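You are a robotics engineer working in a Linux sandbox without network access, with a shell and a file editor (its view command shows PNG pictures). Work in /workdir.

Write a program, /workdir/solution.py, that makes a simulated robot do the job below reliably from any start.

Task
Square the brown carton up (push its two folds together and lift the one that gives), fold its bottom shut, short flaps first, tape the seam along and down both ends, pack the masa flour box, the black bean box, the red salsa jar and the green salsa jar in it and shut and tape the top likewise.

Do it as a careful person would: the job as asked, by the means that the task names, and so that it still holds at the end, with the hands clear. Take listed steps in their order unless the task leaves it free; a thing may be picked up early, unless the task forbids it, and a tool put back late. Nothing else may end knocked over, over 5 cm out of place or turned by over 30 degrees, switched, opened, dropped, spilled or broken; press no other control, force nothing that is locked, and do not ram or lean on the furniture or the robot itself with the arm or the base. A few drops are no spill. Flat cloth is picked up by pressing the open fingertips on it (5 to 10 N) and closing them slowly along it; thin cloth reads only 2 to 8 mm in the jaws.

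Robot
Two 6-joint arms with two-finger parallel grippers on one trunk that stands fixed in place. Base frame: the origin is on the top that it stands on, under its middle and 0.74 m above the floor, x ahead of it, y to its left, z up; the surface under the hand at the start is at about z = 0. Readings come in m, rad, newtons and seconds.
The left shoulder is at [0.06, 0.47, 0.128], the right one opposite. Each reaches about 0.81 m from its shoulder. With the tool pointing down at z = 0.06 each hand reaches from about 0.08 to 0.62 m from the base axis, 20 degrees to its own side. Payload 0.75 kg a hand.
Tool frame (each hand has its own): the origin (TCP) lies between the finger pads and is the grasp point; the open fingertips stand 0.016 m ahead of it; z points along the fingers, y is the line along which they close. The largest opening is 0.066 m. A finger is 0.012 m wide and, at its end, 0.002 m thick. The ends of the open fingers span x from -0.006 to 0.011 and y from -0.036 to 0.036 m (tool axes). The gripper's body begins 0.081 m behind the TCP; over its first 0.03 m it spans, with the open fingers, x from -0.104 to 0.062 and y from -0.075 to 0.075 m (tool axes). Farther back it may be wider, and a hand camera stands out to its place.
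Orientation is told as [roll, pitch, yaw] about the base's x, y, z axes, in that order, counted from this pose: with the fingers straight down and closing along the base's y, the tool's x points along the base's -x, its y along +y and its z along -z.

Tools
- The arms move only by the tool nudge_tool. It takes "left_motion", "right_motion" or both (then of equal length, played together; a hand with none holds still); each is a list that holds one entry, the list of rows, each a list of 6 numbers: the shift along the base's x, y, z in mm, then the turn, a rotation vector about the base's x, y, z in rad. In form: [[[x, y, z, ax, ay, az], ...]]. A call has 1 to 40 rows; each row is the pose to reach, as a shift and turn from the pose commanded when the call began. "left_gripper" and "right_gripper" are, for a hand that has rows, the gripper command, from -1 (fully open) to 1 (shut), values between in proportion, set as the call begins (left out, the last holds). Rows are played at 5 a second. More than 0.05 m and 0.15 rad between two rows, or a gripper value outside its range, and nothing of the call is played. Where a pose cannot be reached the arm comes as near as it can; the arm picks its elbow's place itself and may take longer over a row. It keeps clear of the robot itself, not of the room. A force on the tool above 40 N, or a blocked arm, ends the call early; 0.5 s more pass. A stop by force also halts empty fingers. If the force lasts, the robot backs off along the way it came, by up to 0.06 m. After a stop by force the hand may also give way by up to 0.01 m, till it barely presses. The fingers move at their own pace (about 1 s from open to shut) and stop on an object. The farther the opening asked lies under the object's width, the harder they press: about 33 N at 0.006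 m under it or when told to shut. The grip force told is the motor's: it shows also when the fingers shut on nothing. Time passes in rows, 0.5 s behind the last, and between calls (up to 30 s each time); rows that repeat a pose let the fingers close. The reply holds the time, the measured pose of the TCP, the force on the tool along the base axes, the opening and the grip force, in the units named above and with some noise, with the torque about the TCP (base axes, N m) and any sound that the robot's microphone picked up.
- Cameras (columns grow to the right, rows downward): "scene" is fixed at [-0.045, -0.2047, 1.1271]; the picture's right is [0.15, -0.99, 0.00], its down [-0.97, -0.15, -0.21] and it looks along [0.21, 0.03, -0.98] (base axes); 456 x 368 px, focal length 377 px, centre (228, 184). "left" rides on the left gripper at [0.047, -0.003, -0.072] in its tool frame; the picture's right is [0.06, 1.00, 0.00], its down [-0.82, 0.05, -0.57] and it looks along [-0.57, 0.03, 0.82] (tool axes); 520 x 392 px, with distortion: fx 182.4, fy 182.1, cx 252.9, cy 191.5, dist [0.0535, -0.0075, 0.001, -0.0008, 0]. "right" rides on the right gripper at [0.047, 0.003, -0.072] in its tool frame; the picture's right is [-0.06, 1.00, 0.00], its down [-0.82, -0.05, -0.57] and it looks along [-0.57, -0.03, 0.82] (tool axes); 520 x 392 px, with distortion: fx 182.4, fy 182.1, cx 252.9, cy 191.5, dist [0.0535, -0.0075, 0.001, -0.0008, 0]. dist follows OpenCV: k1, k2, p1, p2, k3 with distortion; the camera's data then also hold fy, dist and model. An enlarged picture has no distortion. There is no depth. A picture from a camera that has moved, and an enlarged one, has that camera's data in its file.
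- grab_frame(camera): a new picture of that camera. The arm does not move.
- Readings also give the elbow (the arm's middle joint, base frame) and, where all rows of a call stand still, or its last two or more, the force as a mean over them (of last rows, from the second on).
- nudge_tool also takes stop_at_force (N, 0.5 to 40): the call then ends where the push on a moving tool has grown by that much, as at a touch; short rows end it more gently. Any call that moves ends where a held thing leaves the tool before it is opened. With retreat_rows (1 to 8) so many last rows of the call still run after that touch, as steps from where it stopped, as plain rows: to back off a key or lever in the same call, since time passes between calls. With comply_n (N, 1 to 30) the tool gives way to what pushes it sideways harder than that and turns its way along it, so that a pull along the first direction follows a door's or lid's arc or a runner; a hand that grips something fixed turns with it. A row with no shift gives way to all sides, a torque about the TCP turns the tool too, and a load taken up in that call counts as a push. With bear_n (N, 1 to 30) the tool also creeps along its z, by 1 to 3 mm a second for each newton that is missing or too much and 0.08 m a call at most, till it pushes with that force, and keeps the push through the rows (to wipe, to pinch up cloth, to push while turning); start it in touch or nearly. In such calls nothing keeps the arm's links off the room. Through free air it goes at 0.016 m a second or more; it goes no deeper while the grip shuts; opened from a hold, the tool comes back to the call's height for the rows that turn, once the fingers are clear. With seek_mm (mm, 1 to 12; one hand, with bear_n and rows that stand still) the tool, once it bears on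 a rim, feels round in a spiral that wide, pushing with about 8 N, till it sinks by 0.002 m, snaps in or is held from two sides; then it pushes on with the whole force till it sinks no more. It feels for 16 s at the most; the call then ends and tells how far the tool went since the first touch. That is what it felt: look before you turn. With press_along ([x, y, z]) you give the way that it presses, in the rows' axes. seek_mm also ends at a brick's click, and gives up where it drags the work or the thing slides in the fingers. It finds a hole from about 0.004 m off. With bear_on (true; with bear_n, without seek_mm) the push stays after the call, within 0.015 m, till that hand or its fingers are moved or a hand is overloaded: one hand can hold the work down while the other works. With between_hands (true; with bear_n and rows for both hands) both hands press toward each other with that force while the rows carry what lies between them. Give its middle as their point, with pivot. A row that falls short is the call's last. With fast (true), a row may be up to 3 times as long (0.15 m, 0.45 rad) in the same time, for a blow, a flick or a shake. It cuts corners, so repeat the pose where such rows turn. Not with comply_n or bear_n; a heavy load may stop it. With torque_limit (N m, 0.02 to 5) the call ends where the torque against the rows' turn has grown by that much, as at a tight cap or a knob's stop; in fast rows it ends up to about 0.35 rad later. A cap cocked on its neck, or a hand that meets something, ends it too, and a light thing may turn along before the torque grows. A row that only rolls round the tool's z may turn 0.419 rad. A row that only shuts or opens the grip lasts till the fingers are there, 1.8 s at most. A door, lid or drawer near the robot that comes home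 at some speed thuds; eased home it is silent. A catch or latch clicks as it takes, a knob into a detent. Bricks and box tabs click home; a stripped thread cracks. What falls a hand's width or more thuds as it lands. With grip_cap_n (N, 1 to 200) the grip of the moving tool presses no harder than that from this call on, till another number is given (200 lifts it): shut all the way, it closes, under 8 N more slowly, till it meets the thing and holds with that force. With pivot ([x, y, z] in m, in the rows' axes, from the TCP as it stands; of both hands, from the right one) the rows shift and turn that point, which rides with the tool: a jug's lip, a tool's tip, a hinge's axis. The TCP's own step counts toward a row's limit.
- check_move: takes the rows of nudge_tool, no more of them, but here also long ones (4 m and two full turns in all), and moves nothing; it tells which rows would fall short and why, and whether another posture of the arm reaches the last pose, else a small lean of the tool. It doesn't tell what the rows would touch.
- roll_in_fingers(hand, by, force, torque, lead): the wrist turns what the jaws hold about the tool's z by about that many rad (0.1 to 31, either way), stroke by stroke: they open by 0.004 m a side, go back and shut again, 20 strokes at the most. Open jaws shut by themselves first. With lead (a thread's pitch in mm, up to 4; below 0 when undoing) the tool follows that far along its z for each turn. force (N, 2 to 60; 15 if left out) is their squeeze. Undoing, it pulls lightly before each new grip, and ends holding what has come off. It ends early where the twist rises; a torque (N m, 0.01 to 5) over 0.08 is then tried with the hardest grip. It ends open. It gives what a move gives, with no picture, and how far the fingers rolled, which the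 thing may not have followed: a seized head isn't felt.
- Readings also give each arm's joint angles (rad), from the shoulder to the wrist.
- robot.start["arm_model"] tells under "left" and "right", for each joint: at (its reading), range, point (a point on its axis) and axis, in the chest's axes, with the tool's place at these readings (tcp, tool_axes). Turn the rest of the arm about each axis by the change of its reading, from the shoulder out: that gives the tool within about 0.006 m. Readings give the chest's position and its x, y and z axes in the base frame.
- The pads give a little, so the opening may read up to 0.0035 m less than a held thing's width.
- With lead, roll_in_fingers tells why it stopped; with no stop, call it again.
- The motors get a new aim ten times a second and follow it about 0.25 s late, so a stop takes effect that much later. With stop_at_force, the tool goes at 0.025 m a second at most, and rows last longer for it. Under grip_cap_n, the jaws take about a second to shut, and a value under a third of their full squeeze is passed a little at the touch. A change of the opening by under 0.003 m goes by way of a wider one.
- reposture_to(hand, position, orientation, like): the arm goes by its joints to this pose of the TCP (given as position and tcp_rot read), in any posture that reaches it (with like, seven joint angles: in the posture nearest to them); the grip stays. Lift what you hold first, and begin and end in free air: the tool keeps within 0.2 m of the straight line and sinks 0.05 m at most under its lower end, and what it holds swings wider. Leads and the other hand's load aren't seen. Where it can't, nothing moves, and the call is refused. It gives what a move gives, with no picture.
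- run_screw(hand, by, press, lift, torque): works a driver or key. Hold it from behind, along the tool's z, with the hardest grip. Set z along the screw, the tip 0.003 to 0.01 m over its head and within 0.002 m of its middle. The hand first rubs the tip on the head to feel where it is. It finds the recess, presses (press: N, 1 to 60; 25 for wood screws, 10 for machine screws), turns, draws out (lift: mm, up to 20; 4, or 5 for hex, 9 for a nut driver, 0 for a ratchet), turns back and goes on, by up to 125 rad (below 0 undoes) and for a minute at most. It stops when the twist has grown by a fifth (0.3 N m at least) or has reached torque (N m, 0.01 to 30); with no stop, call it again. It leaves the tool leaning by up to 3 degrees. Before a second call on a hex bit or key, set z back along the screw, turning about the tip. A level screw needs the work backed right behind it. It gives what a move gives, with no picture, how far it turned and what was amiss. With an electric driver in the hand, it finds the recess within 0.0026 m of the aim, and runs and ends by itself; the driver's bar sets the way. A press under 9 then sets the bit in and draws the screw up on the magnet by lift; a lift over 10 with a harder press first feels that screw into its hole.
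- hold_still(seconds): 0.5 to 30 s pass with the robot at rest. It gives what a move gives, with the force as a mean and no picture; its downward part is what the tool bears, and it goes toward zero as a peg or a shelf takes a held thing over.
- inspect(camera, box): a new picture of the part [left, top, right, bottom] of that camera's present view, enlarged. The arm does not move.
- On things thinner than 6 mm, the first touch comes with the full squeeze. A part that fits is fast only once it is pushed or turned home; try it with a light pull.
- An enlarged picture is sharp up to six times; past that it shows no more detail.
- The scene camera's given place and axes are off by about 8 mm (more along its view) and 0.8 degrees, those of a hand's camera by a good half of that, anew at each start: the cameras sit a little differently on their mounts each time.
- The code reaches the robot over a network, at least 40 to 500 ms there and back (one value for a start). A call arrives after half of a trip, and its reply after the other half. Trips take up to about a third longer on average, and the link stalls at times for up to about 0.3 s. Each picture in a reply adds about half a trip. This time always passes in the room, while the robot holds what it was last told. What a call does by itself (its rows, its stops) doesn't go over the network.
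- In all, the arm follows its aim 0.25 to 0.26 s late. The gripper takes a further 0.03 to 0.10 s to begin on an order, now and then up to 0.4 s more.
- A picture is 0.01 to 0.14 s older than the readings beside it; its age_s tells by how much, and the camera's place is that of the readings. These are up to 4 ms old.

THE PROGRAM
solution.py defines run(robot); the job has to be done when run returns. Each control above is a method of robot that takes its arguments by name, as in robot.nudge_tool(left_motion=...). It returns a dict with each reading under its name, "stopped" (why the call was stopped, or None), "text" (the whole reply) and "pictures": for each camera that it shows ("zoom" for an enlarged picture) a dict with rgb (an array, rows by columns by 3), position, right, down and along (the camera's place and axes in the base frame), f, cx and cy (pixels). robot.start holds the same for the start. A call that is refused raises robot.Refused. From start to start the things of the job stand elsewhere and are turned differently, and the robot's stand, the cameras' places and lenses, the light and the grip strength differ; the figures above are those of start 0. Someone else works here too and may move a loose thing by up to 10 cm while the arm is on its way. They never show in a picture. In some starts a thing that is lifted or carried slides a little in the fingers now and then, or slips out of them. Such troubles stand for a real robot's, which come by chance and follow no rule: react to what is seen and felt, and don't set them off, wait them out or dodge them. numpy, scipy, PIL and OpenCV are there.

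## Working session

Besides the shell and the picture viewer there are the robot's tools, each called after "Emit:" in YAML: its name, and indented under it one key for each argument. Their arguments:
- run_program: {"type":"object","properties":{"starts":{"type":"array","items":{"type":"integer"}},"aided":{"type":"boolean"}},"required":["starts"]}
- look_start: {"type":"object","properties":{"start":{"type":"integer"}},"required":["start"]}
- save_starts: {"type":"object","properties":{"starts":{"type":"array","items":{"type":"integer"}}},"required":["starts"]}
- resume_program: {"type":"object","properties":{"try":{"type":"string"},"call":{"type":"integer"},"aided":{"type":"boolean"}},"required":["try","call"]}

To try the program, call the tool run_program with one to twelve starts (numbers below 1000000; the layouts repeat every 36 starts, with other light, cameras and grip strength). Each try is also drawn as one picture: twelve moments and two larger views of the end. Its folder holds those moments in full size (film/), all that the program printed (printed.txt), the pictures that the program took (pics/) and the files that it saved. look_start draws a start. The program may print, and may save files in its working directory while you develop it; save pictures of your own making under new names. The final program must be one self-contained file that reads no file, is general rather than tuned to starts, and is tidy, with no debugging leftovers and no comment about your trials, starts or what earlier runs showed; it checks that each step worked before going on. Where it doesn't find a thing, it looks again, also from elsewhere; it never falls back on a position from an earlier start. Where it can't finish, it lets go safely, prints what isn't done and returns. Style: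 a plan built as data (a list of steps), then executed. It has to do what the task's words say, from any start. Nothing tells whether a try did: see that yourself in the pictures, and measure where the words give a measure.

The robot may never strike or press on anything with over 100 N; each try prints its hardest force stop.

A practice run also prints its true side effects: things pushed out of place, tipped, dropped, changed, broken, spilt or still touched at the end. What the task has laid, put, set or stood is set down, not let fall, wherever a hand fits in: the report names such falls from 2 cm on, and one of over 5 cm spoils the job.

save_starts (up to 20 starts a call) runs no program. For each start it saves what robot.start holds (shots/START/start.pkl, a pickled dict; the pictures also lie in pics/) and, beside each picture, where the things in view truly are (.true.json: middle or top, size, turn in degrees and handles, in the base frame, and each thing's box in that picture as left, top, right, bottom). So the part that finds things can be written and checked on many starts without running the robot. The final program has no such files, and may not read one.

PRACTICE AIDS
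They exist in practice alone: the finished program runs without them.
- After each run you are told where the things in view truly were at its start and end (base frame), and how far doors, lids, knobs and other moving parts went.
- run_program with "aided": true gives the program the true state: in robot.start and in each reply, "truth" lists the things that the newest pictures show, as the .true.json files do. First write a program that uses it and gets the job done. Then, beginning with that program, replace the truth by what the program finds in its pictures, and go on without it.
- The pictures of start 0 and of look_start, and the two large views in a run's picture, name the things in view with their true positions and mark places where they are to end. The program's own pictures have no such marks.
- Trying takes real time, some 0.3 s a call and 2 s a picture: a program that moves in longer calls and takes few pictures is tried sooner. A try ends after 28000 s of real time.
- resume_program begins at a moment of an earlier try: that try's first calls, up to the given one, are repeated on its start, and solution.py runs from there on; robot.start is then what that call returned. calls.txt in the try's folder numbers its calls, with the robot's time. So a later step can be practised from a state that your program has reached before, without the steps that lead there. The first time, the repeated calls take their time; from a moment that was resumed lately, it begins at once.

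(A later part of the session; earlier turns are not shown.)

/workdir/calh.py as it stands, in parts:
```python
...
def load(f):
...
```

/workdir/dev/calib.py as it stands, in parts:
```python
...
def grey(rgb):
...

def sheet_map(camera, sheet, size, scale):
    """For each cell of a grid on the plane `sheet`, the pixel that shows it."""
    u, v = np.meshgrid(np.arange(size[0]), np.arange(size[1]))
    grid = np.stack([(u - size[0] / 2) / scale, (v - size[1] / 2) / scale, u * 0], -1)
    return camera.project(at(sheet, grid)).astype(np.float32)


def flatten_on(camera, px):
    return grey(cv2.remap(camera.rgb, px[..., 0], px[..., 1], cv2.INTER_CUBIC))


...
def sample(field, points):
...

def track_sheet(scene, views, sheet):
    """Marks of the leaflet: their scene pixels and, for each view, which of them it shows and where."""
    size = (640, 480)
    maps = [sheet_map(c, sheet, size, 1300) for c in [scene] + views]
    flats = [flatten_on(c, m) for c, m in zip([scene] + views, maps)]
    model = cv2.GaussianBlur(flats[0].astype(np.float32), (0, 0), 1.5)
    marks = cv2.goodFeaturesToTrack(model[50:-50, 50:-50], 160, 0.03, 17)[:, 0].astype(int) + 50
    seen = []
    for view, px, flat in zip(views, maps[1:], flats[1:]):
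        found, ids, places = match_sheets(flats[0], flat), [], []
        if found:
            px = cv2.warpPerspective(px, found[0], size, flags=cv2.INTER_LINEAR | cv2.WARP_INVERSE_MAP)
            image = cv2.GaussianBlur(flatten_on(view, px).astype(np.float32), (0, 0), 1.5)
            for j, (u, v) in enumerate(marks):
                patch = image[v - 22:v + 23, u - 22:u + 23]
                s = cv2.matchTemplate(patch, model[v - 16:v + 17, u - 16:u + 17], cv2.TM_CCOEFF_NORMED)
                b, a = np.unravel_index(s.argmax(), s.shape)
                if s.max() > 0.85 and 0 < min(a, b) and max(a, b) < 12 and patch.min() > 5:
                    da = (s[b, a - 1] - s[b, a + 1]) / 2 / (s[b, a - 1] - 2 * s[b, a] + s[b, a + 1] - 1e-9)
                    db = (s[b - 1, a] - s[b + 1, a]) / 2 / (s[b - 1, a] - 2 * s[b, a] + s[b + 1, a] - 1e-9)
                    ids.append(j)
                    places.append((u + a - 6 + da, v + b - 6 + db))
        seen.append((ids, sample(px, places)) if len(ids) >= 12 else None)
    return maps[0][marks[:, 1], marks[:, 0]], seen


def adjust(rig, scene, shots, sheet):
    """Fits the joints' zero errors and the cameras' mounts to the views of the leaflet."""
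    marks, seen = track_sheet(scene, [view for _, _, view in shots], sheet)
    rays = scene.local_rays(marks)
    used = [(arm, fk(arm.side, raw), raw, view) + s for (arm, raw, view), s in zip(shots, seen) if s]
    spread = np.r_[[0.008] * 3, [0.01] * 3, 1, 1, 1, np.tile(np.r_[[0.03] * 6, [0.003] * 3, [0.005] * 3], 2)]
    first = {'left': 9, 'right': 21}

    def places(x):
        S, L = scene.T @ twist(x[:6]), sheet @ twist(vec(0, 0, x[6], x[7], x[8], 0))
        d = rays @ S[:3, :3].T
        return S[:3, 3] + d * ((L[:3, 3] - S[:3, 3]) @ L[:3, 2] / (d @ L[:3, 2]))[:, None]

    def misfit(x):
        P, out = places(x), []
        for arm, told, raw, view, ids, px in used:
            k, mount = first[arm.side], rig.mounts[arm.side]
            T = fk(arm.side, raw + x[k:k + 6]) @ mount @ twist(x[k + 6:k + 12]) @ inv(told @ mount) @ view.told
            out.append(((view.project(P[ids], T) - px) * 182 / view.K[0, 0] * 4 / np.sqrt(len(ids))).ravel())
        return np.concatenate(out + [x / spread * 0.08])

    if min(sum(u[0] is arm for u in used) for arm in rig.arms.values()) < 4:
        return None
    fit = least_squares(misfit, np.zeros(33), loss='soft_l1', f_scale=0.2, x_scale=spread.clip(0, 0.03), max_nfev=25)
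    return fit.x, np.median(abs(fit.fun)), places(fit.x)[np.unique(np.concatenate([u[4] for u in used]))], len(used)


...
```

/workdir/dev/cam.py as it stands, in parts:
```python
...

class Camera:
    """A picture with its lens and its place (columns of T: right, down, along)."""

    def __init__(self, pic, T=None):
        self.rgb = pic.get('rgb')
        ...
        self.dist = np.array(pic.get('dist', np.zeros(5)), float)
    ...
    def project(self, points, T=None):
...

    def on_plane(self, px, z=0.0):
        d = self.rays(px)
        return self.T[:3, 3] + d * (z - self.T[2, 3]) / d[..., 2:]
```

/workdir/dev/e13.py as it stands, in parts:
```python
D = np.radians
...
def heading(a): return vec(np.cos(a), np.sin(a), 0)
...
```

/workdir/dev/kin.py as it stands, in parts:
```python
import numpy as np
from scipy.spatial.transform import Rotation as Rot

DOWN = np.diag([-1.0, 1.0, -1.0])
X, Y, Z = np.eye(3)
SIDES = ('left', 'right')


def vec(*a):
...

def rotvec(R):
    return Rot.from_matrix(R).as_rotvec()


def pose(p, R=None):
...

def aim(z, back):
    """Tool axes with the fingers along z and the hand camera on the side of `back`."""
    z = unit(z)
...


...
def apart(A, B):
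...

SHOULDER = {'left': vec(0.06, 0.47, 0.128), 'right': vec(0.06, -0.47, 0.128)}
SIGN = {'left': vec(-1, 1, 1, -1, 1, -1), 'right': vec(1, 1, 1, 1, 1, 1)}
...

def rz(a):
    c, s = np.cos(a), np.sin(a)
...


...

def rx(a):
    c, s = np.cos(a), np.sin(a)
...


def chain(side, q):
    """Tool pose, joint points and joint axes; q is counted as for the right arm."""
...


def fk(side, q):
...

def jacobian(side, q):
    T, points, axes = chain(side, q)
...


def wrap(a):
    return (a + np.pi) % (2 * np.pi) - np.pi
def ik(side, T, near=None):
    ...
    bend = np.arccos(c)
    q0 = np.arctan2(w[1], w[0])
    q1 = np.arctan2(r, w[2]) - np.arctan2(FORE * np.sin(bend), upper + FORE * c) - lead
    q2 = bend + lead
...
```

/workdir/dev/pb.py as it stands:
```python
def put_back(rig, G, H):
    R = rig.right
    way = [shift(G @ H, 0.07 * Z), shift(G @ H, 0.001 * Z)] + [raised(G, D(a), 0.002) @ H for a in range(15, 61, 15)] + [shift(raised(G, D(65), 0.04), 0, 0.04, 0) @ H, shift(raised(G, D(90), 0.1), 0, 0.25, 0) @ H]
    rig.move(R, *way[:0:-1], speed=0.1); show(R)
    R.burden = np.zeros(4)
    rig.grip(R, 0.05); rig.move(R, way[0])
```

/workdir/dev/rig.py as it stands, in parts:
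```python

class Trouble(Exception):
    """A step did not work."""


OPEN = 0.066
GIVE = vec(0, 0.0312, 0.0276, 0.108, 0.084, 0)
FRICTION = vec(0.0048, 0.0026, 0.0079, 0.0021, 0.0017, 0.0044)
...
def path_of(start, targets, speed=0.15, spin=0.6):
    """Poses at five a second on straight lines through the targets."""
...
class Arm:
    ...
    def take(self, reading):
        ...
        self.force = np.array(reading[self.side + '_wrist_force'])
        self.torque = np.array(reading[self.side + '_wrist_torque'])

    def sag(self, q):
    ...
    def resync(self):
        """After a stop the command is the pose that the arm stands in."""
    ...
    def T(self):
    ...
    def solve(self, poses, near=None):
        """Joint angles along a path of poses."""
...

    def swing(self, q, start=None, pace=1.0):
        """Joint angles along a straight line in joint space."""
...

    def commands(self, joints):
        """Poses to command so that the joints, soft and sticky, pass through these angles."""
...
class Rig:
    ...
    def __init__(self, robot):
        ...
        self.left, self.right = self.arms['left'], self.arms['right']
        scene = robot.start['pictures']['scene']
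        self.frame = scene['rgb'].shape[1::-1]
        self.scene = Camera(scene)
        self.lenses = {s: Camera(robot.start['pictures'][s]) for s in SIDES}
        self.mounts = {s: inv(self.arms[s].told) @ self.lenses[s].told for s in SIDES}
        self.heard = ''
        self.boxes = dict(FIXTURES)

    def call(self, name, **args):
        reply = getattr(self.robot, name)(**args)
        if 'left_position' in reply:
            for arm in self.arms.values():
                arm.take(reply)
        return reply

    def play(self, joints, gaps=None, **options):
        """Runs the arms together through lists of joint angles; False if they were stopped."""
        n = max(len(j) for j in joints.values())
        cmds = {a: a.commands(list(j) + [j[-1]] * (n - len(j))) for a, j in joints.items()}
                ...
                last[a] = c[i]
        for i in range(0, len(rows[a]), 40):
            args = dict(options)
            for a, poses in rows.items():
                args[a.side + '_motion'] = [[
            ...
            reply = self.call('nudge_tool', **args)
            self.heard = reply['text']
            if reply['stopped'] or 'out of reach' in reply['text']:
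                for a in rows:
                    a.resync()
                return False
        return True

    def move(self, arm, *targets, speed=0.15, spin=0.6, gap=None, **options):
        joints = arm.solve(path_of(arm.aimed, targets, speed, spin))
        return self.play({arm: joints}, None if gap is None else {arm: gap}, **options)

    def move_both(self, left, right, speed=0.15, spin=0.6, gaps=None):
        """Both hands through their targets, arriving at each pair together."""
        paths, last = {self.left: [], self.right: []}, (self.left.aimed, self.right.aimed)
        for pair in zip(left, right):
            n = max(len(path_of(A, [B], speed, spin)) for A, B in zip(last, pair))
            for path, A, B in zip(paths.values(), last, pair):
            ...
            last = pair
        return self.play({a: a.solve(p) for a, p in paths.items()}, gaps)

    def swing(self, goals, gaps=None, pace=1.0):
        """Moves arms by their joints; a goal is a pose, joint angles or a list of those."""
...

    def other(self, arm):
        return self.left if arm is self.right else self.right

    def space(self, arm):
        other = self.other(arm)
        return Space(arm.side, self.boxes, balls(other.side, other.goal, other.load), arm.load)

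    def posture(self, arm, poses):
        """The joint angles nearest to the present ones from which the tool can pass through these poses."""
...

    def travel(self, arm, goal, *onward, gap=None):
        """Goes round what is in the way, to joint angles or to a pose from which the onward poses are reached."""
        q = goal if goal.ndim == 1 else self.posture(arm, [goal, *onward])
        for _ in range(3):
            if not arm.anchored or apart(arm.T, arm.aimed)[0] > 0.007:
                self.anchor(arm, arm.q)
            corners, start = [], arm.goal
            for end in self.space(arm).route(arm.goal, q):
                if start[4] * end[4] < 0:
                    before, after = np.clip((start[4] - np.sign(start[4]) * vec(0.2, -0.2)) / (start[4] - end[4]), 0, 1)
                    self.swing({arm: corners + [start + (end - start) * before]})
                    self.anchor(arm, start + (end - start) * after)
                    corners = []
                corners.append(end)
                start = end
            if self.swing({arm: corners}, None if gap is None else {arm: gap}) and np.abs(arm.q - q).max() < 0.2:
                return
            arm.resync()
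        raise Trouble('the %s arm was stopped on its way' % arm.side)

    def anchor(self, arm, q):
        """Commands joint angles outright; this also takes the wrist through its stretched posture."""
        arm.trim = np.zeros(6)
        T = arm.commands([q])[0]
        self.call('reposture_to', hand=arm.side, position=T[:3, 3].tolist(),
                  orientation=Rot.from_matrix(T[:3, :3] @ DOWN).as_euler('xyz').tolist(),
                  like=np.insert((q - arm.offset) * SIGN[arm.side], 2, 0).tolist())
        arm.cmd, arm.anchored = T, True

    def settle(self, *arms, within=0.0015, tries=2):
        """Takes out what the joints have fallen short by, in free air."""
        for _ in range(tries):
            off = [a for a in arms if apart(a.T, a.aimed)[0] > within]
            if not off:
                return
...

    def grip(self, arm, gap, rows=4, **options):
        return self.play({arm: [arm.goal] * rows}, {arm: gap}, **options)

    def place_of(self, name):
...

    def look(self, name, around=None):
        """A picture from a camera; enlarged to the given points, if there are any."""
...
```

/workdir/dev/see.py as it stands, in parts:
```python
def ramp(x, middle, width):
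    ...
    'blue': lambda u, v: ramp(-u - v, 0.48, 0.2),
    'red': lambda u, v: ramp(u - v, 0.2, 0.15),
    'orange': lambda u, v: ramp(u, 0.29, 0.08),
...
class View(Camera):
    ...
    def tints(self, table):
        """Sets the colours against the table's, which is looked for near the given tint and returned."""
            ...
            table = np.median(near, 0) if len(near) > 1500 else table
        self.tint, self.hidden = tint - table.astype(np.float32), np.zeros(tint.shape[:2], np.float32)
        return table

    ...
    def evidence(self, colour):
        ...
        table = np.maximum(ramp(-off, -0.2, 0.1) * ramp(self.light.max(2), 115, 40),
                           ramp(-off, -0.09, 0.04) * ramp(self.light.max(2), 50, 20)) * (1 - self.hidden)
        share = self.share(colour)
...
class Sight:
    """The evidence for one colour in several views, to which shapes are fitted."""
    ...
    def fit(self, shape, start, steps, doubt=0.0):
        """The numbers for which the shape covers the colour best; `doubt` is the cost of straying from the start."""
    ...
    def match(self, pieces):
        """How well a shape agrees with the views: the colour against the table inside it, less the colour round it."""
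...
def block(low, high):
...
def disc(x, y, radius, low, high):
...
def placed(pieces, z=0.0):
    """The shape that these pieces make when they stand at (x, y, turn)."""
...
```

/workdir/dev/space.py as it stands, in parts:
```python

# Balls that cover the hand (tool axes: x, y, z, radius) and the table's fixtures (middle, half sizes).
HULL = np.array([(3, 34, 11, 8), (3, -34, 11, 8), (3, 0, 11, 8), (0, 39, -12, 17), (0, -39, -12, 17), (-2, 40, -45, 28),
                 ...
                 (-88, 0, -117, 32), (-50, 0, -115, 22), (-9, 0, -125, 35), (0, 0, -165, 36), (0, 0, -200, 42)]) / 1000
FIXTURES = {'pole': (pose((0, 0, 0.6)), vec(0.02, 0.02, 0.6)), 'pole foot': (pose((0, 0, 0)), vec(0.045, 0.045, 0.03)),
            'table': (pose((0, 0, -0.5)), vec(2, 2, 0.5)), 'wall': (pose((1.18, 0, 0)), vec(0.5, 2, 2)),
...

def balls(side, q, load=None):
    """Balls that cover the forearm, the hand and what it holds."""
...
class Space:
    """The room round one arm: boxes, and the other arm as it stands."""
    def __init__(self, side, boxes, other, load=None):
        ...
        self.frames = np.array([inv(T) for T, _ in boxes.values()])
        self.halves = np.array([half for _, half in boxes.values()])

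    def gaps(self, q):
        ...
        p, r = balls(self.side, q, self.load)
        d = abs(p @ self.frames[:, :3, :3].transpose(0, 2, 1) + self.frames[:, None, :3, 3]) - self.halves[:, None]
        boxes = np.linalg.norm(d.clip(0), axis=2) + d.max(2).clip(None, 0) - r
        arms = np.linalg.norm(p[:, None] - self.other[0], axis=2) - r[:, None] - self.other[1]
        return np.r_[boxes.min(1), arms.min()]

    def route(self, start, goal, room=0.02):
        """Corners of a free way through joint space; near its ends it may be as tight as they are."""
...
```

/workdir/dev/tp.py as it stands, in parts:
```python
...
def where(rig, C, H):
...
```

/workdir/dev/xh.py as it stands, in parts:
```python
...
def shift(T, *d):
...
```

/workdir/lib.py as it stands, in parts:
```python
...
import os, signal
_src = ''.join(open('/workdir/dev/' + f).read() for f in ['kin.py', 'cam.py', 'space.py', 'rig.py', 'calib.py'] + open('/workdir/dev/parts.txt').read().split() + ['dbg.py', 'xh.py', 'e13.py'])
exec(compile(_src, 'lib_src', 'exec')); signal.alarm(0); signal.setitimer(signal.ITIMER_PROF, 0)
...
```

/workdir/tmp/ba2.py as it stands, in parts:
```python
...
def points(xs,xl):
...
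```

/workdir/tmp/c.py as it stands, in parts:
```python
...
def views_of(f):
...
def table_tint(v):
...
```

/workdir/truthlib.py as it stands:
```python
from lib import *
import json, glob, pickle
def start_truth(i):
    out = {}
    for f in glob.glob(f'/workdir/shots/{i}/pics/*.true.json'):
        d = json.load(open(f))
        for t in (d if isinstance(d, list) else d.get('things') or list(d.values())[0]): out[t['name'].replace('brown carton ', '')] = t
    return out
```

View /workdir/tmp/m.png

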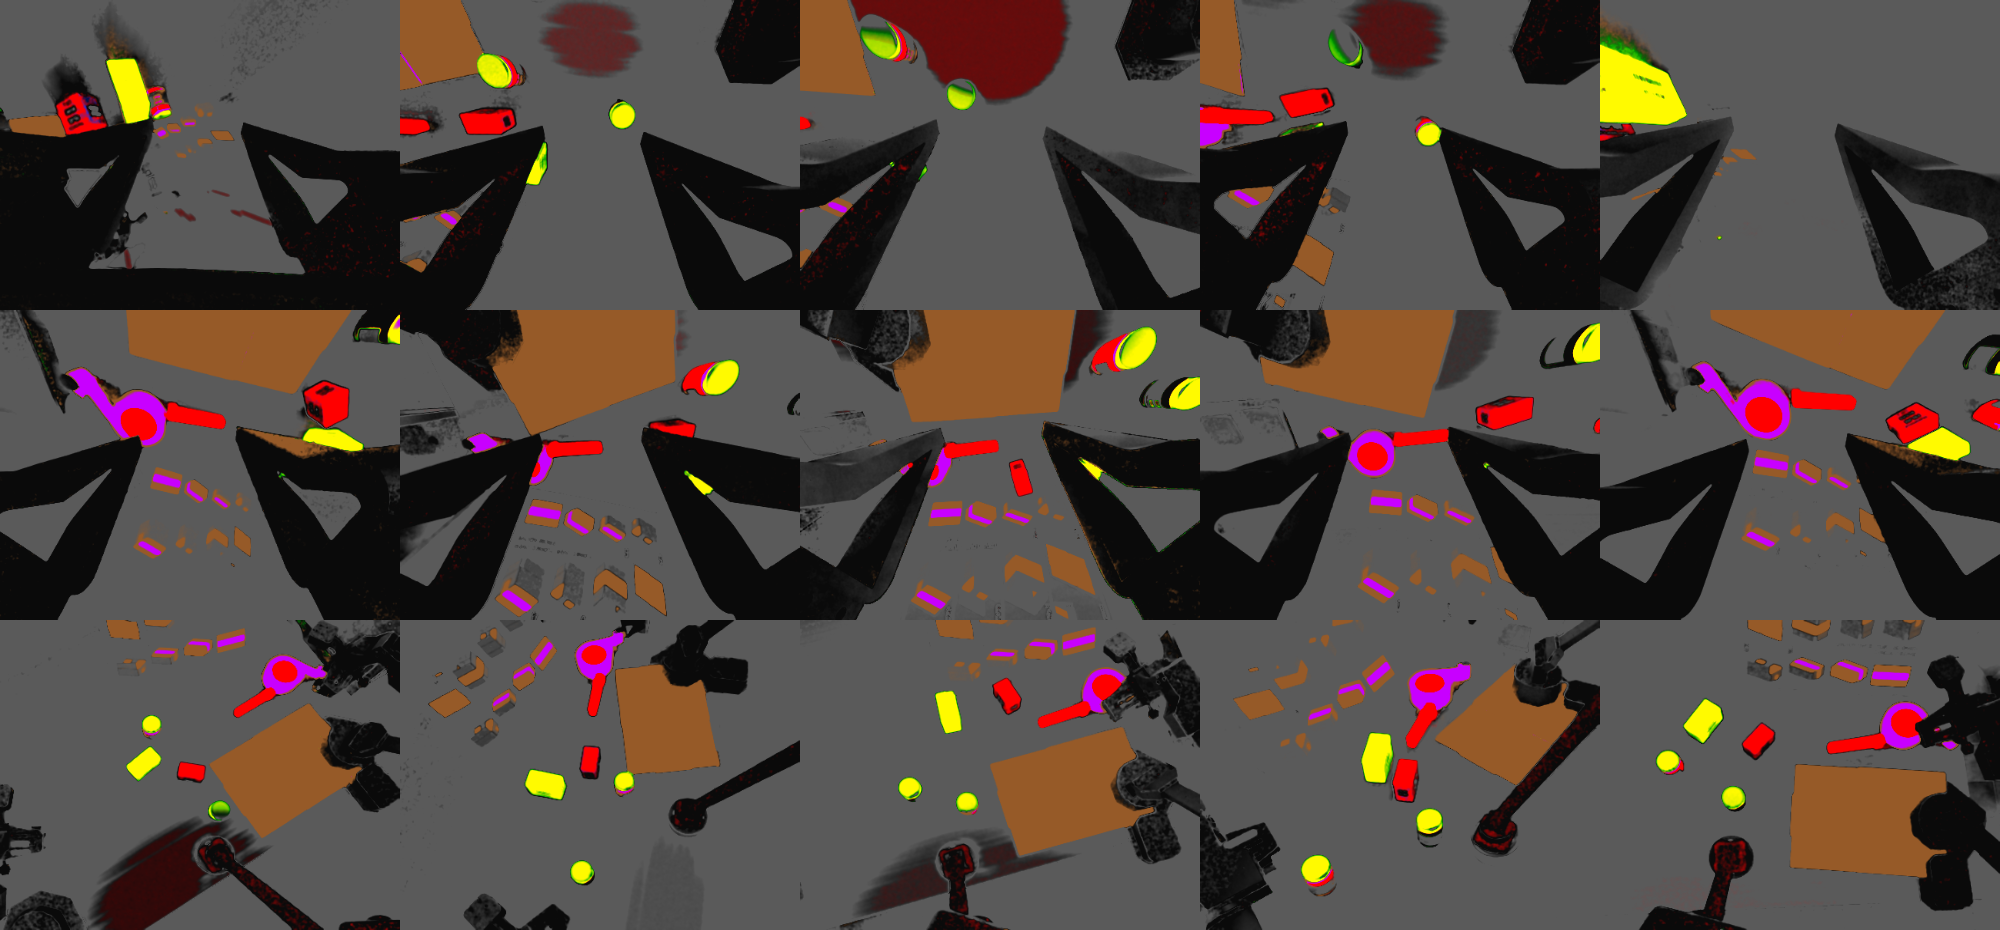

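```bash
cd /workdir; python3 - <<'E'
s=open('dev/see.py').read()
s=s.replace("'red': lambda u, v: ramp(u - v, 0.2, 0.15),","'red': lambda u, v: ramp(u - v, 0.2, 0.15) * ramp(u, 0.3, 0.1),")
s=s.replace("""        self.tint, self.hidden = tint - table.astype(np.float32), np.zeros(tint.shape[:2], np.float32)
""","""        self.glare = ramp(self.light[..., 1], 244, 16)
        self.tint = (tint - table + self.glare[..., None] * vec(0.06, 0.12)).astype(np.float32)
        self.hidden = np.zeros_like(self.glare)
""")
s=s.replace("""ramp(self.light.max(2), 50, 20)) * (1 - self.hidden)""","""ramp(self.light.max(2), 50, 20)) * (1 - self.hidden) * (1 - 0.7 * self.glare)""")
open('dev/see.py','w').write(s)
E
cat > tmp/d.py <<'E'
import sys; sys.path.insert(0,'tmp')
from c import *
def tr(t): return vec(*t['centre'][:2], D(t['yaw']))
def err(x,t,per=np.pi): return '(%4.1f %4.1f %4.1f)'%((x[0]-t[0])*1e3,(x[1]-t[1])*1e3,np.degrees((x[2]-t[2]+per/2)%per-per/2))
for i in (1,5,7,9,12):
    vs,d=views_of(f'runs/059_start{i}/views.pkl'); T=d['truth']
    for v in vs: v.tints(table_tint(v))
    print('start',i)
    for name,col in (('masa flour box','yellow'),('black bean box','blue'),('red salsa jar','gold'),('green salsa jar','gold'),('brown carton','card'),('red tape gun','orange')):
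        if name not in T: continue
        t=tr(T[name]); sz=np.array(T[name].get('size',[0,0,0]))
        if 'box' in name: P=block((-sz[0]/2,-sz[1]/2,0),(sz[0]/2,sz[1]/2,sz[2]))[None]
        elif 'jar' in name: P=disc(0,0,.026,.061,.072)[None]
        elif 'carton' in name: t[:2]+=0.075*heading(t[2])[:2]; P=block((-.181,-.126,0),(.181,.126,.01))[None]
        else: P=np.array([np.resize(block((-.291,.026,.013),(-.156,.048,.046)),(32,3)),disc(-.103,.062,.053,.006,.054)])+(.141,-.055,0)
        out=[]
        for v in (vs[0],vs[1],vs[3] if col in('yellow','blue','gold') else vs[2]):
            s=Sight([v],col); t0=time.time(); x=s.fit(placed(P),t+(.003,-.003,.03),(.008,.008,.1)); m=s.match(placed(P)(x))
            out.append(('%s m%.2f'%(err(x,t),m)) if m>.3 else '        -             ')
        if 'jar' in name:
            y=s.fit(lambda y:disc(y[0],y[1],y[2],y[3],.072)[None],(*t[:2],.026,.061),(.003,.003,.002,.004)); out.append(y[2:])
        print('  %-16s'%name,*out,'%.2fs'%(time.time()-t0))
E
python3 tmp/d.py
```

```text
start 1
  masa flour box   ( 2.4 -2.9 -0.1) m0.99 (-3.7 -1.8 -4.4) m1.00 ( 0.1 -1.7 -0.4) m0.97 0.01s
  black bean box   (-2.5 -7.1 10.9) m0.75 (-2.6 -1.1  5.4) m0.96 (-1.2 -0.5 -0.9) m0.92 0.02s
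  red salsa jar    (-6.8 13.7 -5.5) m0.71         -              (-1.4  1.1  4.0) m1.00 [0.0256 0.0627] 0.05s
  green salsa jar          -              (-1.4 -6.8  4.1) m1.00 (-1.2  1.7  5.0) m0.96 [0.0261 0.0604] 0.05s
  brown carton     (-67.4  2.3 -7.1) m0.69 (-0.2 -4.8  1.3) m0.98 ( 0.9 -4.0  1.1) m0.98 0.02s
  red tape gun             -              (-1.2  0.4  0.4) m0.95 ( 1.1  0.6 -0.0) m0.96 0.02s
start 5
  masa flour box   (-1.6  2.2 -3.4) m0.54 (18.2 -19.0 53.8) m0.38 (-0.2  1.5 -0.1) m0.99 0.02s
  black bean box   (-2.0  2.2  3.1) m1.00 ( 0.6 -0.2 -0.3) m0.44 (-0.7  1.2  1.5) m0.98 0.03s
  red salsa jar    (-2.2  2.9  4.6) m0.99 (-2.3 -1.0  5.2) m0.99 (-2.3  3.2  6.3) m0.99 [0.0254 0.0626] 0.08s
  green salsa jar  (-2.1  1.6  1.0) m0.99         -              (-1.0  4.1  8.0) m1.00 [0.0263 0.0588] 0.08s
  brown carton     (-0.5 -2.8  0.2) m1.00 (-0.3 -3.3  0.8) m0.98 (-1.0 -1.0 -0.2) m0.96 0.03s
  red tape gun     ( 4.2  2.0  2.4) m1.00 ( 0.1  3.9  1.3) m0.80 (-0.3 -0.9 -0.1) m0.95 0.03s
start 7
  masa flour box           -                      -              ( 0.5  2.8  0.2) m0.99 0.04s
  black bean box           -              ( 2.3  2.7  0.6) m0.97 ( 1.1  2.5 -1.4) m0.97 0.03s
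  red salsa jar    ( 0.2  1.7  1.0) m0.94 ( 0.4 -0.4  1.4) m0.98 (-2.1  1.2  1.4) m0.97 [0.0253 0.062 ] 0.08s
  green salsa jar  (-2.0  2.4  2.1) m0.93 (-0.6 -0.5  4.6) m0.98 (-2.2  1.3  3.2) m0.97 [0.0264 0.0615] 0.10s
  brown carton     (-4.1 -3.8 -0.7) m1.00 ( 0.9 -2.9  0.9) m0.95 ( 2.5 -2.3  1.0) m0.94 0.03s
  red tape gun     ( 3.2  0.1  0.9) m0.96 ( 4.3  3.7  2.0) m0.64 ( 3.9  2.1  1.6) m0.91 0.02s
start 9
  masa flour box           -                      -              (-2.8 -0.1  1.4) m1.00 0.02s
  black bean box   (-1.7 -1.7 -0.3) m0.99 (-3.2 -1.7 -3.5) m0.94 (-2.7  0.3  3.2) m0.93 0.02s
  red salsa jar    (-3.2  0.2  6.3) m1.00         -              (-3.5  1.0  5.7) m0.99 [0.0259 0.0642] 0.04s
  green salsa jar          -              (-3.4 -4.3  8.0) m0.97 (-4.3  1.1  4.0) m0.97 [0.026  0.0608] 0.05s
  brown carton     (-9.7 -2.5 -1.1) m1.00 (-3.2 -6.3  1.0) m0.95 (-2.5 -3.1  0.6) m0.95 0.02s
  red tape gun     (-1.8  1.4 -0.8) m0.97 ( 0.5 -1.2  1.1) m0.97 (-0.8 -2.6  0.2) m0.94 0.01s
start 12
  masa flour box   (-3.6 -3.6 -0.6) m0.99 (-0.1  3.1  0.3) m1.00 (-0.5 -0.7  1.0) m0.98 0.02s
  black bean box   (-40.6 18.9 13.3) m0.46 (-0.1  1.4  6.3) m0.95 ( 0.3  0.1  0.8) m0.97 0.02s
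  red salsa jar            -                      -              (-1.4 -2.4  3.2) m0.99 [0.0256 0.0677] 0.05s
  green salsa jar          -              (-1.3 -4.8  2.5) m0.78 (-0.9 -0.9  9.1) m1.00 [0.0259 0.0623] 0.04s
  brown carton             -              ( 1.3 -4.8  0.3) m0.99 ( 2.9 -2.8 -0.7) m0.98 0.01s
  red tape gun             -              ( 3.7  2.5  0.2) m0.93 ( 3.1  3.6  1.1) m0.99 0.02s
```

```bash
cd /workdir; mkdir -p dev/old && mv dev/e[0-9]*.py dev/e_cal*.py dev/base.py dev/tp.py dev/pb.py dev/old/ && cp dev/old/e13.py dev/ && cp dev/{rig,calib,space,see,dbg}.py dev/old/
cd dev
python3 - <<'E'
s=open('kin.py').read()
s=s.replace('''import numpy as np
from scipy.spatial.transform import Rotation as Rot
''','''"""Makes up a flat carton, tapes its bottom, packs four goods in it, and shuts and tapes its top.

Lengths are in metres and poses are 4 x 4 matrices in the base frame. PLAN, at the end, lists the steps.
"""
import cv2
import numpy as np
from scipy.ndimage import map_coordinates
from scipy.optimize import least_squares, minimize
from scipy.spatial.transform import Rotation as Rot


class Trouble(Exception):
    """A step did not work."""


# ---- Geometry ----
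''')
s=s.replace('''def aim(z, back):
    """Tool axes with the fingers along z and the hand camera on the side of `back`."""''','''def shift(T, by):
    return pose(T[:3, 3] + by, T[:3, :3])


def heading(angle):
    return vec(np.cos(angle), np.sin(angle), 0)


def bearing(d):
    return np.arctan2(d[1], d[0])


def flat(x, z=0.0):
    """The pose of a thing that stands at (x, y, turn)."""
    return pose((x[0], x[1], z), rz(x[2]))


def ground(T):
    return vec(T[0, 3], T[1, 3], bearing(T[:, 0]))


def twist(x):
    return pose(x[:3], Rot.from_rotvec(x[3:6]).as_matrix())


def corners(middle, half):
    return np.asarray(middle) + np.array([[i, j, k] for i in (-1, 1) for j in (-1, 1) for k in (-1, 1)]) * half


def block(low, high):
    return corners(np.add(low, high) / 2, np.subtract(high, low) / 2)


def disc(x, y, radius, low, high):
    return np.array([radius * heading(a) + (x, y, z) for a in np.arange(16) * np.pi / 8 for z in (low, high)])


def aim(z, back):
    """Tool axes with the fingers along z and the hand camera on the side of `back`."""''')
s=s.replace("SIDES = ('left', 'right')\n","SIDES = ('left', 'right')\nrad = np.radians\n")
a=s.index("def rz(a):"); b=s.index("def chain(")
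rots=s[a:b]; s=s[:a]+s[b:]
rots=rots[:rots.index("def rx(a):")]
s=s.replace("def rotvec(R):",rots+"def rotvec(R):")
s=s.replace("SHOULDER = {","# ---- The arms' joints ----\n\nSHOULDER = {")
a=s.index("def jacobian("); b=s.index("def wrap("); s=s[:a]+s[b:]
s=s.replace("    q0 = np.arctan2(w[1], w[0])\n","    q0 = bearing(w)\n")
open('kin.py','w').write(s)

s=open('cam.py').read()
s='\n\n# ---- Pictures ----\n\n'+s[s.index('class Camera'):s.index('\n    def on_plane')]
open('cam.py','w').write(s)

s=open('space.py').read()
s=s.replace("# Balls that cover the hand (tool axes: x, y, z, radius) and the table's fixtures (middle, half sizes).","# ---- Keeping clear ----\n\n# Balls that cover the hand (tool axes: x, y, z, radius), and boxes round the fixtures (middle; half sizes and rounding).")
a=s.index("FIXTURES ="); b=s.index("def balls")
s=s[:a]+'''FIXTURES = {'table': (pose((0, 0, -0.5)), vec(2, 2, 0.5, 0)), 'wall': (pose((1.18, 0, 0)), vec(0.5, 2, 2, 0)),
            'pole': (pose((0, 0, 0.6)), vec(0, 0, 0.6, 0.018)), 'pole foot': (pose((0, 0, 0)), vec(0, 0, 0.02, 0.047)),
            'left base': (pose((0.04, 0.47, 0)), vec(0.09, 0.08, 0.1, 0)),
            'right base': (pose((0.04, -0.47, 0)), vec(0.09, 0.08, 0.1, 0))}


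'''+s[b:]
s=s.replace("self.halves = np.array([half for _, half in boxes.values()])","self.sizes = np.array([size for _, size in boxes.values()])")
s=s.replace("- self.halves[:, None]\n","- self.sizes[:, None, :3]\n").replace("return np.r_[boxes.min(1), arms.min()]","return np.r_[boxes.min(1) - self.sizes[:, 3], arms.min()]")
open('space.py','w').write(s)
E
cat > see.py <<'E'


def ramp(x, middle, width):
    return np.clip((x - middle) / width + 0.5, 0, 1)


# Colours, told by the logarithms of red over green (u) and of green over blue (v), counted from the table's.
COLOURS = {
    'card': lambda u, v: ramp(u + 0.5 * v, 0.145, 0.09) * ramp(u - 0.4 * v, 0.02, 0.04) * ramp(v - 0.4 * u, -0.02, 0.05),
    'yellow': lambda u, v: ramp(v, 0.36, 0.2) * ramp(0.5 * v - u, 0, 0.05) * ramp(u, -0.1, 0.06),
    'gold': lambda u, v: ramp(v, 0.22, 0.12) * ramp(0.5 * v - u, 0, 0.05) * ramp(u, -0.07, 0.06),
    'blue': lambda u, v: ramp(-u - v, 0.48, 0.2),
    'red': lambda u, v: ramp(u - v, 0.2, 0.15) * ramp(u, 0.3, 0.1),
    'red or orange': lambda u, v: ramp(u, 0.29, 0.08),
}


def tint(rgb):
    return -np.diff(np.log(rgb + np.float32(3)), axis=-1)


def table_tint(camera):
    """The table's colour, as this camera renders it."""
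    grid = np.stack(np.meshgrid(np.arange(0, 0.6, 0.01), np.arange(-0.5, 0.7, 0.01), [0]), -1).reshape(-1, 3)
    px = camera.project(grid).round().astype(int)
    px = px[((px >= 0) & (px < camera.rgb.shape[1::-1])).all(1)]
    rgb = camera.rgb[px[:, 1], px[:, 0]]
    return np.median(tint(rgb[(rgb.min(1) > 70) & (rgb.max(1) < 235)]), 0)


class View(Camera):
    """A picture with its colours set against the table's."""

    def __init__(self, pic, table):
        super().__init__(pic)
        rgb = cv2.GaussianBlur(self.rgb.astype(np.float32), (0, 0), 0.8)
        self.light, self.glare = rgb.max(2), ramp(rgb[..., 1], 244, 16)
        plain = tint(rgb[(rgb.min(2) > 50) & (self.light < 235)][::7])
        for reach in (0.06, 0.04):
            near = plain[np.linalg.norm(plain - table, axis=1) < reach]
            table = np.median(near, 0) if len(near) > 1500 else table
        self.tint = (tint(rgb) - table + self.glare[..., None] * vec(0.06, 0.12)).astype(np.float32)

    def evidence(self, colour):
        """1 where the colour is, -1 where the table shows, and little where something else may hide either."""
        share = COLOURS[colour](*self.tint.transpose(2, 0, 1)) * ramp(self.light, 22, 12)
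        off = np.linalg.norm(self.tint, axis=2)
        table = np.maximum(ramp(-off, -0.2, 0.1) * ramp(self.light, 115, 40), ramp(-off, -0.09, 0.04) * ramp(self.light, 50, 20))
        return share - (1 - share) * (0.12 + 0.88 * table * (1 - 0.7 * self.glare))

    def outline(self, pieces):
        """1 inside the picture of some convex pieces, each given by its corners."""
        mask = np.zeros(self.rgb.shape[:2], np.float32)
        ahead = ((pieces - self.T[:3, 3]) @ self.T[:3, 2]).min(1) > 0.01
        for px in (self.project(pieces[ahead]).clip(-4000, 4000) * 16).round().astype(np.int32):
            cv2.fillConvexPoly(mask, cv2.convexHull(px), 1.0, cv2.LINE_8, 4)
        return mask


class Sight:
    """The evidence for one colour in several views, to which shapes are fitted. A shape turns numbers into convex pieces."""

    def __init__(self, views, colour, lookalikes=()):
        self.views, self.maps = views, [view.evidence(colour) for view in views]
        for view, m in zip(views, self.maps):
            for pieces in lookalikes:
                m[(cv2.dilate(view.outline(pieces), np.ones((7, 7))) > 0) & (m > -0.12)] = -0.05

    def score(self, pieces):
        return sum(float(m.ravel() @ view.outline(pieces).ravel()) for view, m in zip(self.views, self.maps))

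    def fit(self, shape, start, steps, doubt=0.0):
        """The numbers for which the shape covers the colour best; `doubt` is the cost of straying from the start."""
        start, steps = np.array(start, float), np.array(steps, float)
        x, edge = np.zeros(len(start)), np.sqrt(max(self.score(shape(start)), 400))
        for size in (1.0, -0.5, 0.2):
            simplex = x + size * np.eye(len(x) + 1, len(x), -1)
            x = minimize(lambda x: edge * np.sum(doubt * x * x) - self.score(shape(start + x * steps)), x, method='Nelder-Mead',
                         options=dict(initial_simplex=simplex, xatol=0.04, fatol=1e9, maxfev=50 * len(x), adaptive=True)).x
        return start + x * steps

    def search(self, shape, height, size, turns):
        """The likeliest places (x, y, turn) on the table for a shape whose top has this height and about this width."""
        grid = np.stack(np.meshgrid(np.arange(-0.06, 0.62, 0.005), np.arange(-0.62, 0.82, 0.005), [height]), -1)[:, :, 0]
        total = 0
        for view, m in zip(self.views, self.maps):
            px = view.project(grid).astype(np.float32)
            total = total + cv2.remap(m, px[..., 0], px[..., 1], cv2.INTER_NEAREST) * ((grid - view.T[:3, 3]) @ view.T[:3, 2] > 0.02)
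        total = cv2.GaussianBlur(total.astype(np.float32), (0, 0), size / 0.02)
        found = []
        for _ in range(4):
            p = grid[np.unravel_index(total.argmax(), total.shape)]
            total[np.linalg.norm(grid - p, axis=2) < 0.7 * size] = -9
            starts = sorted((vec(p[0], p[1], turn) for turn in turns), key=lambda x: -self.score(shape(x)))
            found += [self.fit(shape, x, (size / 5, size / 5, 0.2)) for x in starts[:2] if self.score(shape(x)) > 0]
        return sorted(found, key=lambda x: -self.score(shape(x)))

    def match(self, pieces):
        """From 0 to 1, how well a shape agrees with the views: no table inside it, and none of its colour round it."""
        good = bad = area = 0
        for view, m in zip(self.views, self.maps):
            inside = view.outline(pieces)
            width = int(0.12 * np.sqrt(inside.sum())) * 2 + 5
            rim = cv2.dilate(inside, np.ones((width, width))) - cv2.dilate(inside, np.ones((3, 3)))
            good += (m.clip(0) * inside).sum()
            bad += ((-m - 0.12).clip(0) * inside).sum() + (m.clip(0) * rim).sum()
            area = max(area, inside.sum())
        return max(0.0, 1 - bad / (good + 1)) * min(1.0, good / (0.4 * area + 50))
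E
python3 - <<'E'
s=open('rig.py').read()
s=s.replace('''class Trouble(Exception):
    """A step did not work."""


OPEN = 0.066
''','''# ---- Moving ----

OPEN = 0.066
# For each joint: how far it sags under the arm's weight, how far it sticks (bare, and for its sag), and its N m per rad.
''')
s=s.replace('''        self.torque = np.array(reading[self.side + '_wrist_torque'])\n''','')
s=s.replace('''        scene = robot.start['pictures']['scene']
        self.frame = scene['rgb'].shape[1::-1]
        self.scene = Camera(scene)
        self.lenses = {s: Camera(robot.start['pictures'][s]) for s in SIDES}
''','''        self.lenses = {name: Camera(robot.start['pictures'][name]) for name in ('scene', *SIDES)}
        self.scene = self.lenses['scene']
        self.tints = {name: table_tint(lens) for name, lens in self.lenses.items()}
''')
s=s.replace('''        reply = getattr(self.robot, name)(**args)
        if 'left''','''        try:
            reply = getattr(self.robot, name)(**args)
        except self.robot.Refused as refusal:
            for arm in self.arms.values():
                arm.resync()
            raise Trouble('%s was refused (%s)' % (name, refusal))
        if 'left''')
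s=s.replace('''    def play(self, joints, gaps=None, **options):
        """Runs the arms together through lists of joint angles; False if they were stopped."""
''','''    def play(self, joints, gaps=None):
        """Runs the arms together through lists of joint angles."""
''')
s=s.replace('''        for i in range(0, len(rows[a]), 40):
            args = dict(options)
''','''        self.heard = ''
        for i in range(0, len(rows[a]), 40):
            args = {}
''')
s=s.replace('''            self.heard = reply['text']
''','''            self.heard += reply['text']
''')
s=s.replace('''                return False
        return True

    def move(self, arm, *targets, speed=0.15, spin=0.6, gap=None, **options):
        joints = arm.solve(path_of(arm.aimed, targets, speed, spin))
        return self.play({arm: joints}, None if gap is None else {arm: gap}, **options)

    def move_both(self, left, right, speed=0.15, spin=0.6, gaps=None):
        """Both hands through their targets, arriving at each pair together."""
''','''                raise Trouble('a move ended early (%s)' % (reply['stopped'] or 'out of reach'))

    def move(self, arm, *targets, speed=0.15, spin=0.6):
        self.play({arm: arm.solve(path_of(arm.aimed, targets, speed, spin))})

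    def move_both(self, *pairs, speed=0.15, spin=0.6):
        """The left and the right hand through pairs of targets, arriving at each pair together."""
''')
s=s.replace("        for pair in zip(left, right):\n","        for pair in pairs:\n")
s=s.replace("        return self.play({a: a.solve(p) for a, p in paths.items()}, gaps)\n","        self.play({a: a.solve(p) for a, p in paths.items()})\n")
a=s.index("    def swing(self, goals"); b=s.index("    def other(self")
s=s[:a]+s[b:]
s=s.replace('''    def space(self, arm):
        other = self.other(arm)
        return Space(arm.side, self.boxes, balls''','''    def space(self, arm, without=()):
        other = self.other(arm)
        boxes = {name: box for name, box in self.boxes.items() if name not in without}
        return Space(arm.side, boxes, balls''')
a=s.index("    def swing(self, q, start"); b=s.index("    def commands(")
s=s[:a]+'''    def swing(self, corners):
        """Joint angles along straight lines in joint space."""
        out = []
        for start, end in zip([self.goal] + corners, corners):
            P = [fk(self.side, q) for q in np.linspace(start, end, 11)]
            d, a = np.max([apart(A, B) for A, B in zip(P, P[1:])], 0) * 10
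            n = int(max(d / 0.042, a / 0.135, np.abs(end - start).max() / 0.17)) + 1
            out += list(np.linspace(start, end, n + 1)[1:])
        return out

'''+s[b:]
a=s.index("    def travel("); b=s.index("    def anchor(")
s=s[:a]+'''    def travel(self, arm, goal, *onward, gap=None):
        """Goes round what is in the way, to joint angles or to a pose from which the onward poses are reached."""
        q = goal if goal.ndim == 1 else self.posture(arm, [goal, *onward])
        gaps = None if gap is None else {arm: gap}
        if gap is None and arm.anchored and np.abs(arm.goal - q).max() < 0.001:
            return
        for last in (False, False, True):
            try:
                if not arm.anchored or apart(arm.T, arm.aimed)[0] > 0.007:
                    self.anchor(arm, arm.q)
                corners, start, arm.trim = [], arm.goal, np.zeros(6)
                for end in self.space(arm).route(arm.goal, q):
                    if start[4] * end[4] < 0:
                        before, after = np.clip((start[4] - np.sign(start[4]) * vec(0.25, -0.25)) / (start[4] - end[4]), 0, 1)
                        self.play({arm: arm.swing(corners + [start + (end - start) * before])}, gaps)
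                        self.anchor(arm, start + (end - start) * after)
                        corners = []
                    corners.append(end)
                    start = end
                self.play({arm: arm.swing(corners)}, gaps)
                if np.abs(arm.q - q).max() > 0.2:
                    arm.resync()
                    raise Trouble('the %s arm ended in another posture' % arm.side)
                return
            except Trouble:
                if last or (arm.load is not None and arm.gap < 0.01):
                    raise

    def travel_both(self, pairs, gaps=(OPEN, OPEN)):
        """Each hand in turn to the first of these pairs of poses."""
        for i, arm in ((1, self.right), (0, self.left)):
            self.travel(arm, *[pair[i] for pair in pairs], gap=gaps[i])

'''+s[b:]
s=s.replace('''    def grip(self, arm, gap, rows=4, **options):
        return self.play({arm: [arm.goal] * rows}, {arm: gap}, **options)
''','''    def grip(self, arm, gap):
        self.play({arm: [arm.goal] * 4}, {arm: gap})
''')
a=s.index("    def look(")
s=s[:a]+'''    def look(self, name, around):
        """A picture from a camera, enlarged to the given points."""
        lens, place = self.lenses[name], self.place_of(name)
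        size = vec(*lens.rgb.shape[1::-1])
        px = np.clip(lens.project(np.reshape(around, (-1, 3)), place), 0, size)
        half = size / 2 * np.clip((np.ptp(px, axis=0) / size).max(), 1 / 6, 1)
        middle = np.clip((px.min(0) + px.max(0)) / 2, half, size - half)
        box = np.r_[middle - half, middle + half].round().astype(int).tolist()
        view = View(self.call('inspect', camera=name, box=box)['pictures']['zoom'], self.tints[name])
        view.T = self.place_of(name)
        return view
'''
open('rig.py','w').write(s)

s=open('calib.py').read()
s='\n\n# ---- Calibration on the leaflet ----\n\n'+s[s.index('def sheet_map'):]
s=s.replace("return grey(cv2.remap(camera.rgb, px[..., 0], px[..., 1], cv2.INTER_CUBIC))","return cv2.cvtColor(cv2.remap(camera.rgb, px[..., 0], px[..., 1], cv2.INTER_CUBIC), cv2.COLOR_RGB2GRAY)")
a=s.index("def track_sheet"); b=s.index("def adjust")
s=s[:a]+'''def follow(model, image, marks, half, reach, least):
    """Which of the model's marks are found in the image within some reach, and where, to a fraction of a pixel."""
    ids, places, wide = [], [], half + reach
    image = np.pad(image, wide)
    for j, (u, v) in enumerate(marks):
        s = cv2.matchTemplate(image[v:v + 2 * wide + 1, u:u + 2 * wide + 1],
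                              model[v - half:v + half + 1, u - half:u + half + 1], cv2.TM_CCOEFF_NORMED)
        b, a = np.unravel_index(s.argmax(), s.shape)
        if s.max() > least and 0 < min(a, b) and max(a, b) < 2 * reach:
            da, db = ((p[0] - p[2]) / 2 / (p[0] - 2 * p[1] + p[2] - 1e-9) for p in (s[b, a - 1:a + 2], s[b - 1:b + 2, a]))
            ids.append(j)
            places.append((u + a - reach + da, v + b - reach + db))
    return ids, np.float32(places)


def track_sheet(scene, views, sheet):
    """Marks of the leaflet: their scene pixels and, for each view, which of them it shows and where."""
    def smooth(camera, px):
        return cv2.GaussianBlur(flatten_on(camera, px).astype(np.float32), (0, 0), 1.8)

    size = (700, 540)
    base = sheet_map(scene, sheet, size, 1300)
    model = smooth(scene, base)
    marks = cv2.goodFeaturesToTrack(model[50:-50, 50:-50], 170, 0.03, 17)[:, 0].astype(int) + 50
    seen = []
    for view in views:
        px = sheet_map(view, sheet, size, 1300)
        for half, reach, least in ((26, 80, 0.7), (20, 14, 0.8), (16, 5, 0.87)):
            ids, places = follow(model, smooth(view, px), marks, half, reach, least)
            H, good = cv2.findHomography(np.float32(marks[ids]), places, cv2.RANSAC, 2 + reach / 20) if len(ids) >= 15 else (None, None)
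            if H is None or good.sum() < 15:
                seen.append(None)
                break
            good = good[:, 0] > 0
            found = np.array(ids)[good], sample(px, places[good])
            px = cv2.warpPerspective(px, H, size, flags=cv2.INTER_LINEAR | cv2.WARP_INVERSE_MAP, borderValue=(-9, -9))
        else:
            seen.append(found)
    return base[marks[:, 1], marks[:, 0]], seen


'''+s[b:]
open('calib.py','w').write(s)
E
grep -n "told" calib.py rig.py; python3 - <<'E'
import json,glob,numpy as np
a=json.load(open('/workdir/runs/059_start9/pics/000_scene.json')); b=json.load(open('/workdir/runs/059_start9/pics/048_zoom.json')); print(a,b)
E
```

```text
calib.py:124:        for arm, told, raw, view, ids, px in used:
calib.py:126:            T = fk(arm.side, raw + x[k:k + 6]) @ mount @ twist(x[k + 6:k + 12]) @ inv(told @ mount) @ view.told
rig.py:41:        self.told = pose(reading[self.side + '_position'], turn)
rig.py:55:        self.cmd, self.goal, self.anchored = self.told, self.q, False
rig.py:64:        return fk(self.side, self.q) @ inv(fk(self.side, self.raw)) @ self.told
rig.py:120:        self.mounts = {s: inv(self.arms[s].told) @ self.lenses[s].told for s in SIDES}
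{'position': [-0.1399, 0.5276, 0.9684], 'right': [-0.9223, -0.3864, 0.0], 'down': [-0.2868, 0.6845, -0.6702], 'along': [0.259, -0.6182, -0.7422], 'f': 463.7, 'cx': 228.0, 'cy': 184.0, 'age_s': 0.043} {'position': [-0.1399, 0.5276, 0.9684], 'right': [-0.9223, -0.3864, 0.0], 'down': [-0.2868, 0.6845, -0.6702], 'along': [0.259, -0.6182, -0.7422], 'f': 760.6, 'cx': 337.9, 'cy': 66.2, 'age_s': 0.088}
```

```bash
cd /workdir; cat > mk.sh <<'E'
#!/bin/bash
# mk.sh [dev files...]: with no arguments the final program is built
cd /workdir/dev
if [ $# = 0 ]; then cat $(cat parts.txt) > ../solution.py; else cat $(cat parts.txt) dbg.py "$@" > ../solution.py; fi
python3 -m py_compile ../solution.py
E
echo "kin.py cam.py see.py space.py rig.py calib.py" > dev/parts.txt
cat > lib.py <<'E'
"""Offline access to the solution's parts."""
import os, signal, pickle, time
_src = ''.join(open('/workdir/dev/' + f).read() for f in open('/workdir/dev/parts.txt').read().split())
open('/workdir/tmp/lib_src', 'w').write(_src)
exec(compile(_src, '/workdir/tmp/lib_src', 'exec'))
np.set_printoptions(precision=4, suppress=True, linewidth=170); D = np.radians
E
sed -i 's/self.play({arm: arm.swing(corners)}, gaps)/self.play({arm: arm.swing(corners) + [q]}, gaps)/' dev/rig.py
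time python3 calh.py 2 1 5 7 9 12 | grep -v array
```

```text
151 [113, 87, 112, 66, 104, 83, 111, 135, 118, 130, 131, 126, 101, 116]
128 [118, 86, 104, 84, 106, 79, 105, 122, 113, 109, 113, 121, 109, 109]
149 [126, 96, 122, 86, 116, 87, 124, 135, 128, 135, 140, 136, 129, 134]
132 [106, 95, 104, 78, 101, 89, 108, 112, 98, 100, 103, 93, 80, 93]
135 [104, 96, 97, 92, 112, 96, 121, 129, 108, 109, 117, 127, 115, 114]
149 [104, 108, 116, 79, 109, 98, 122, 134, 116, 111, 112, 121, None, None]
real	1m0.452s
user	1m7.547s
sys	0m2.645s
```

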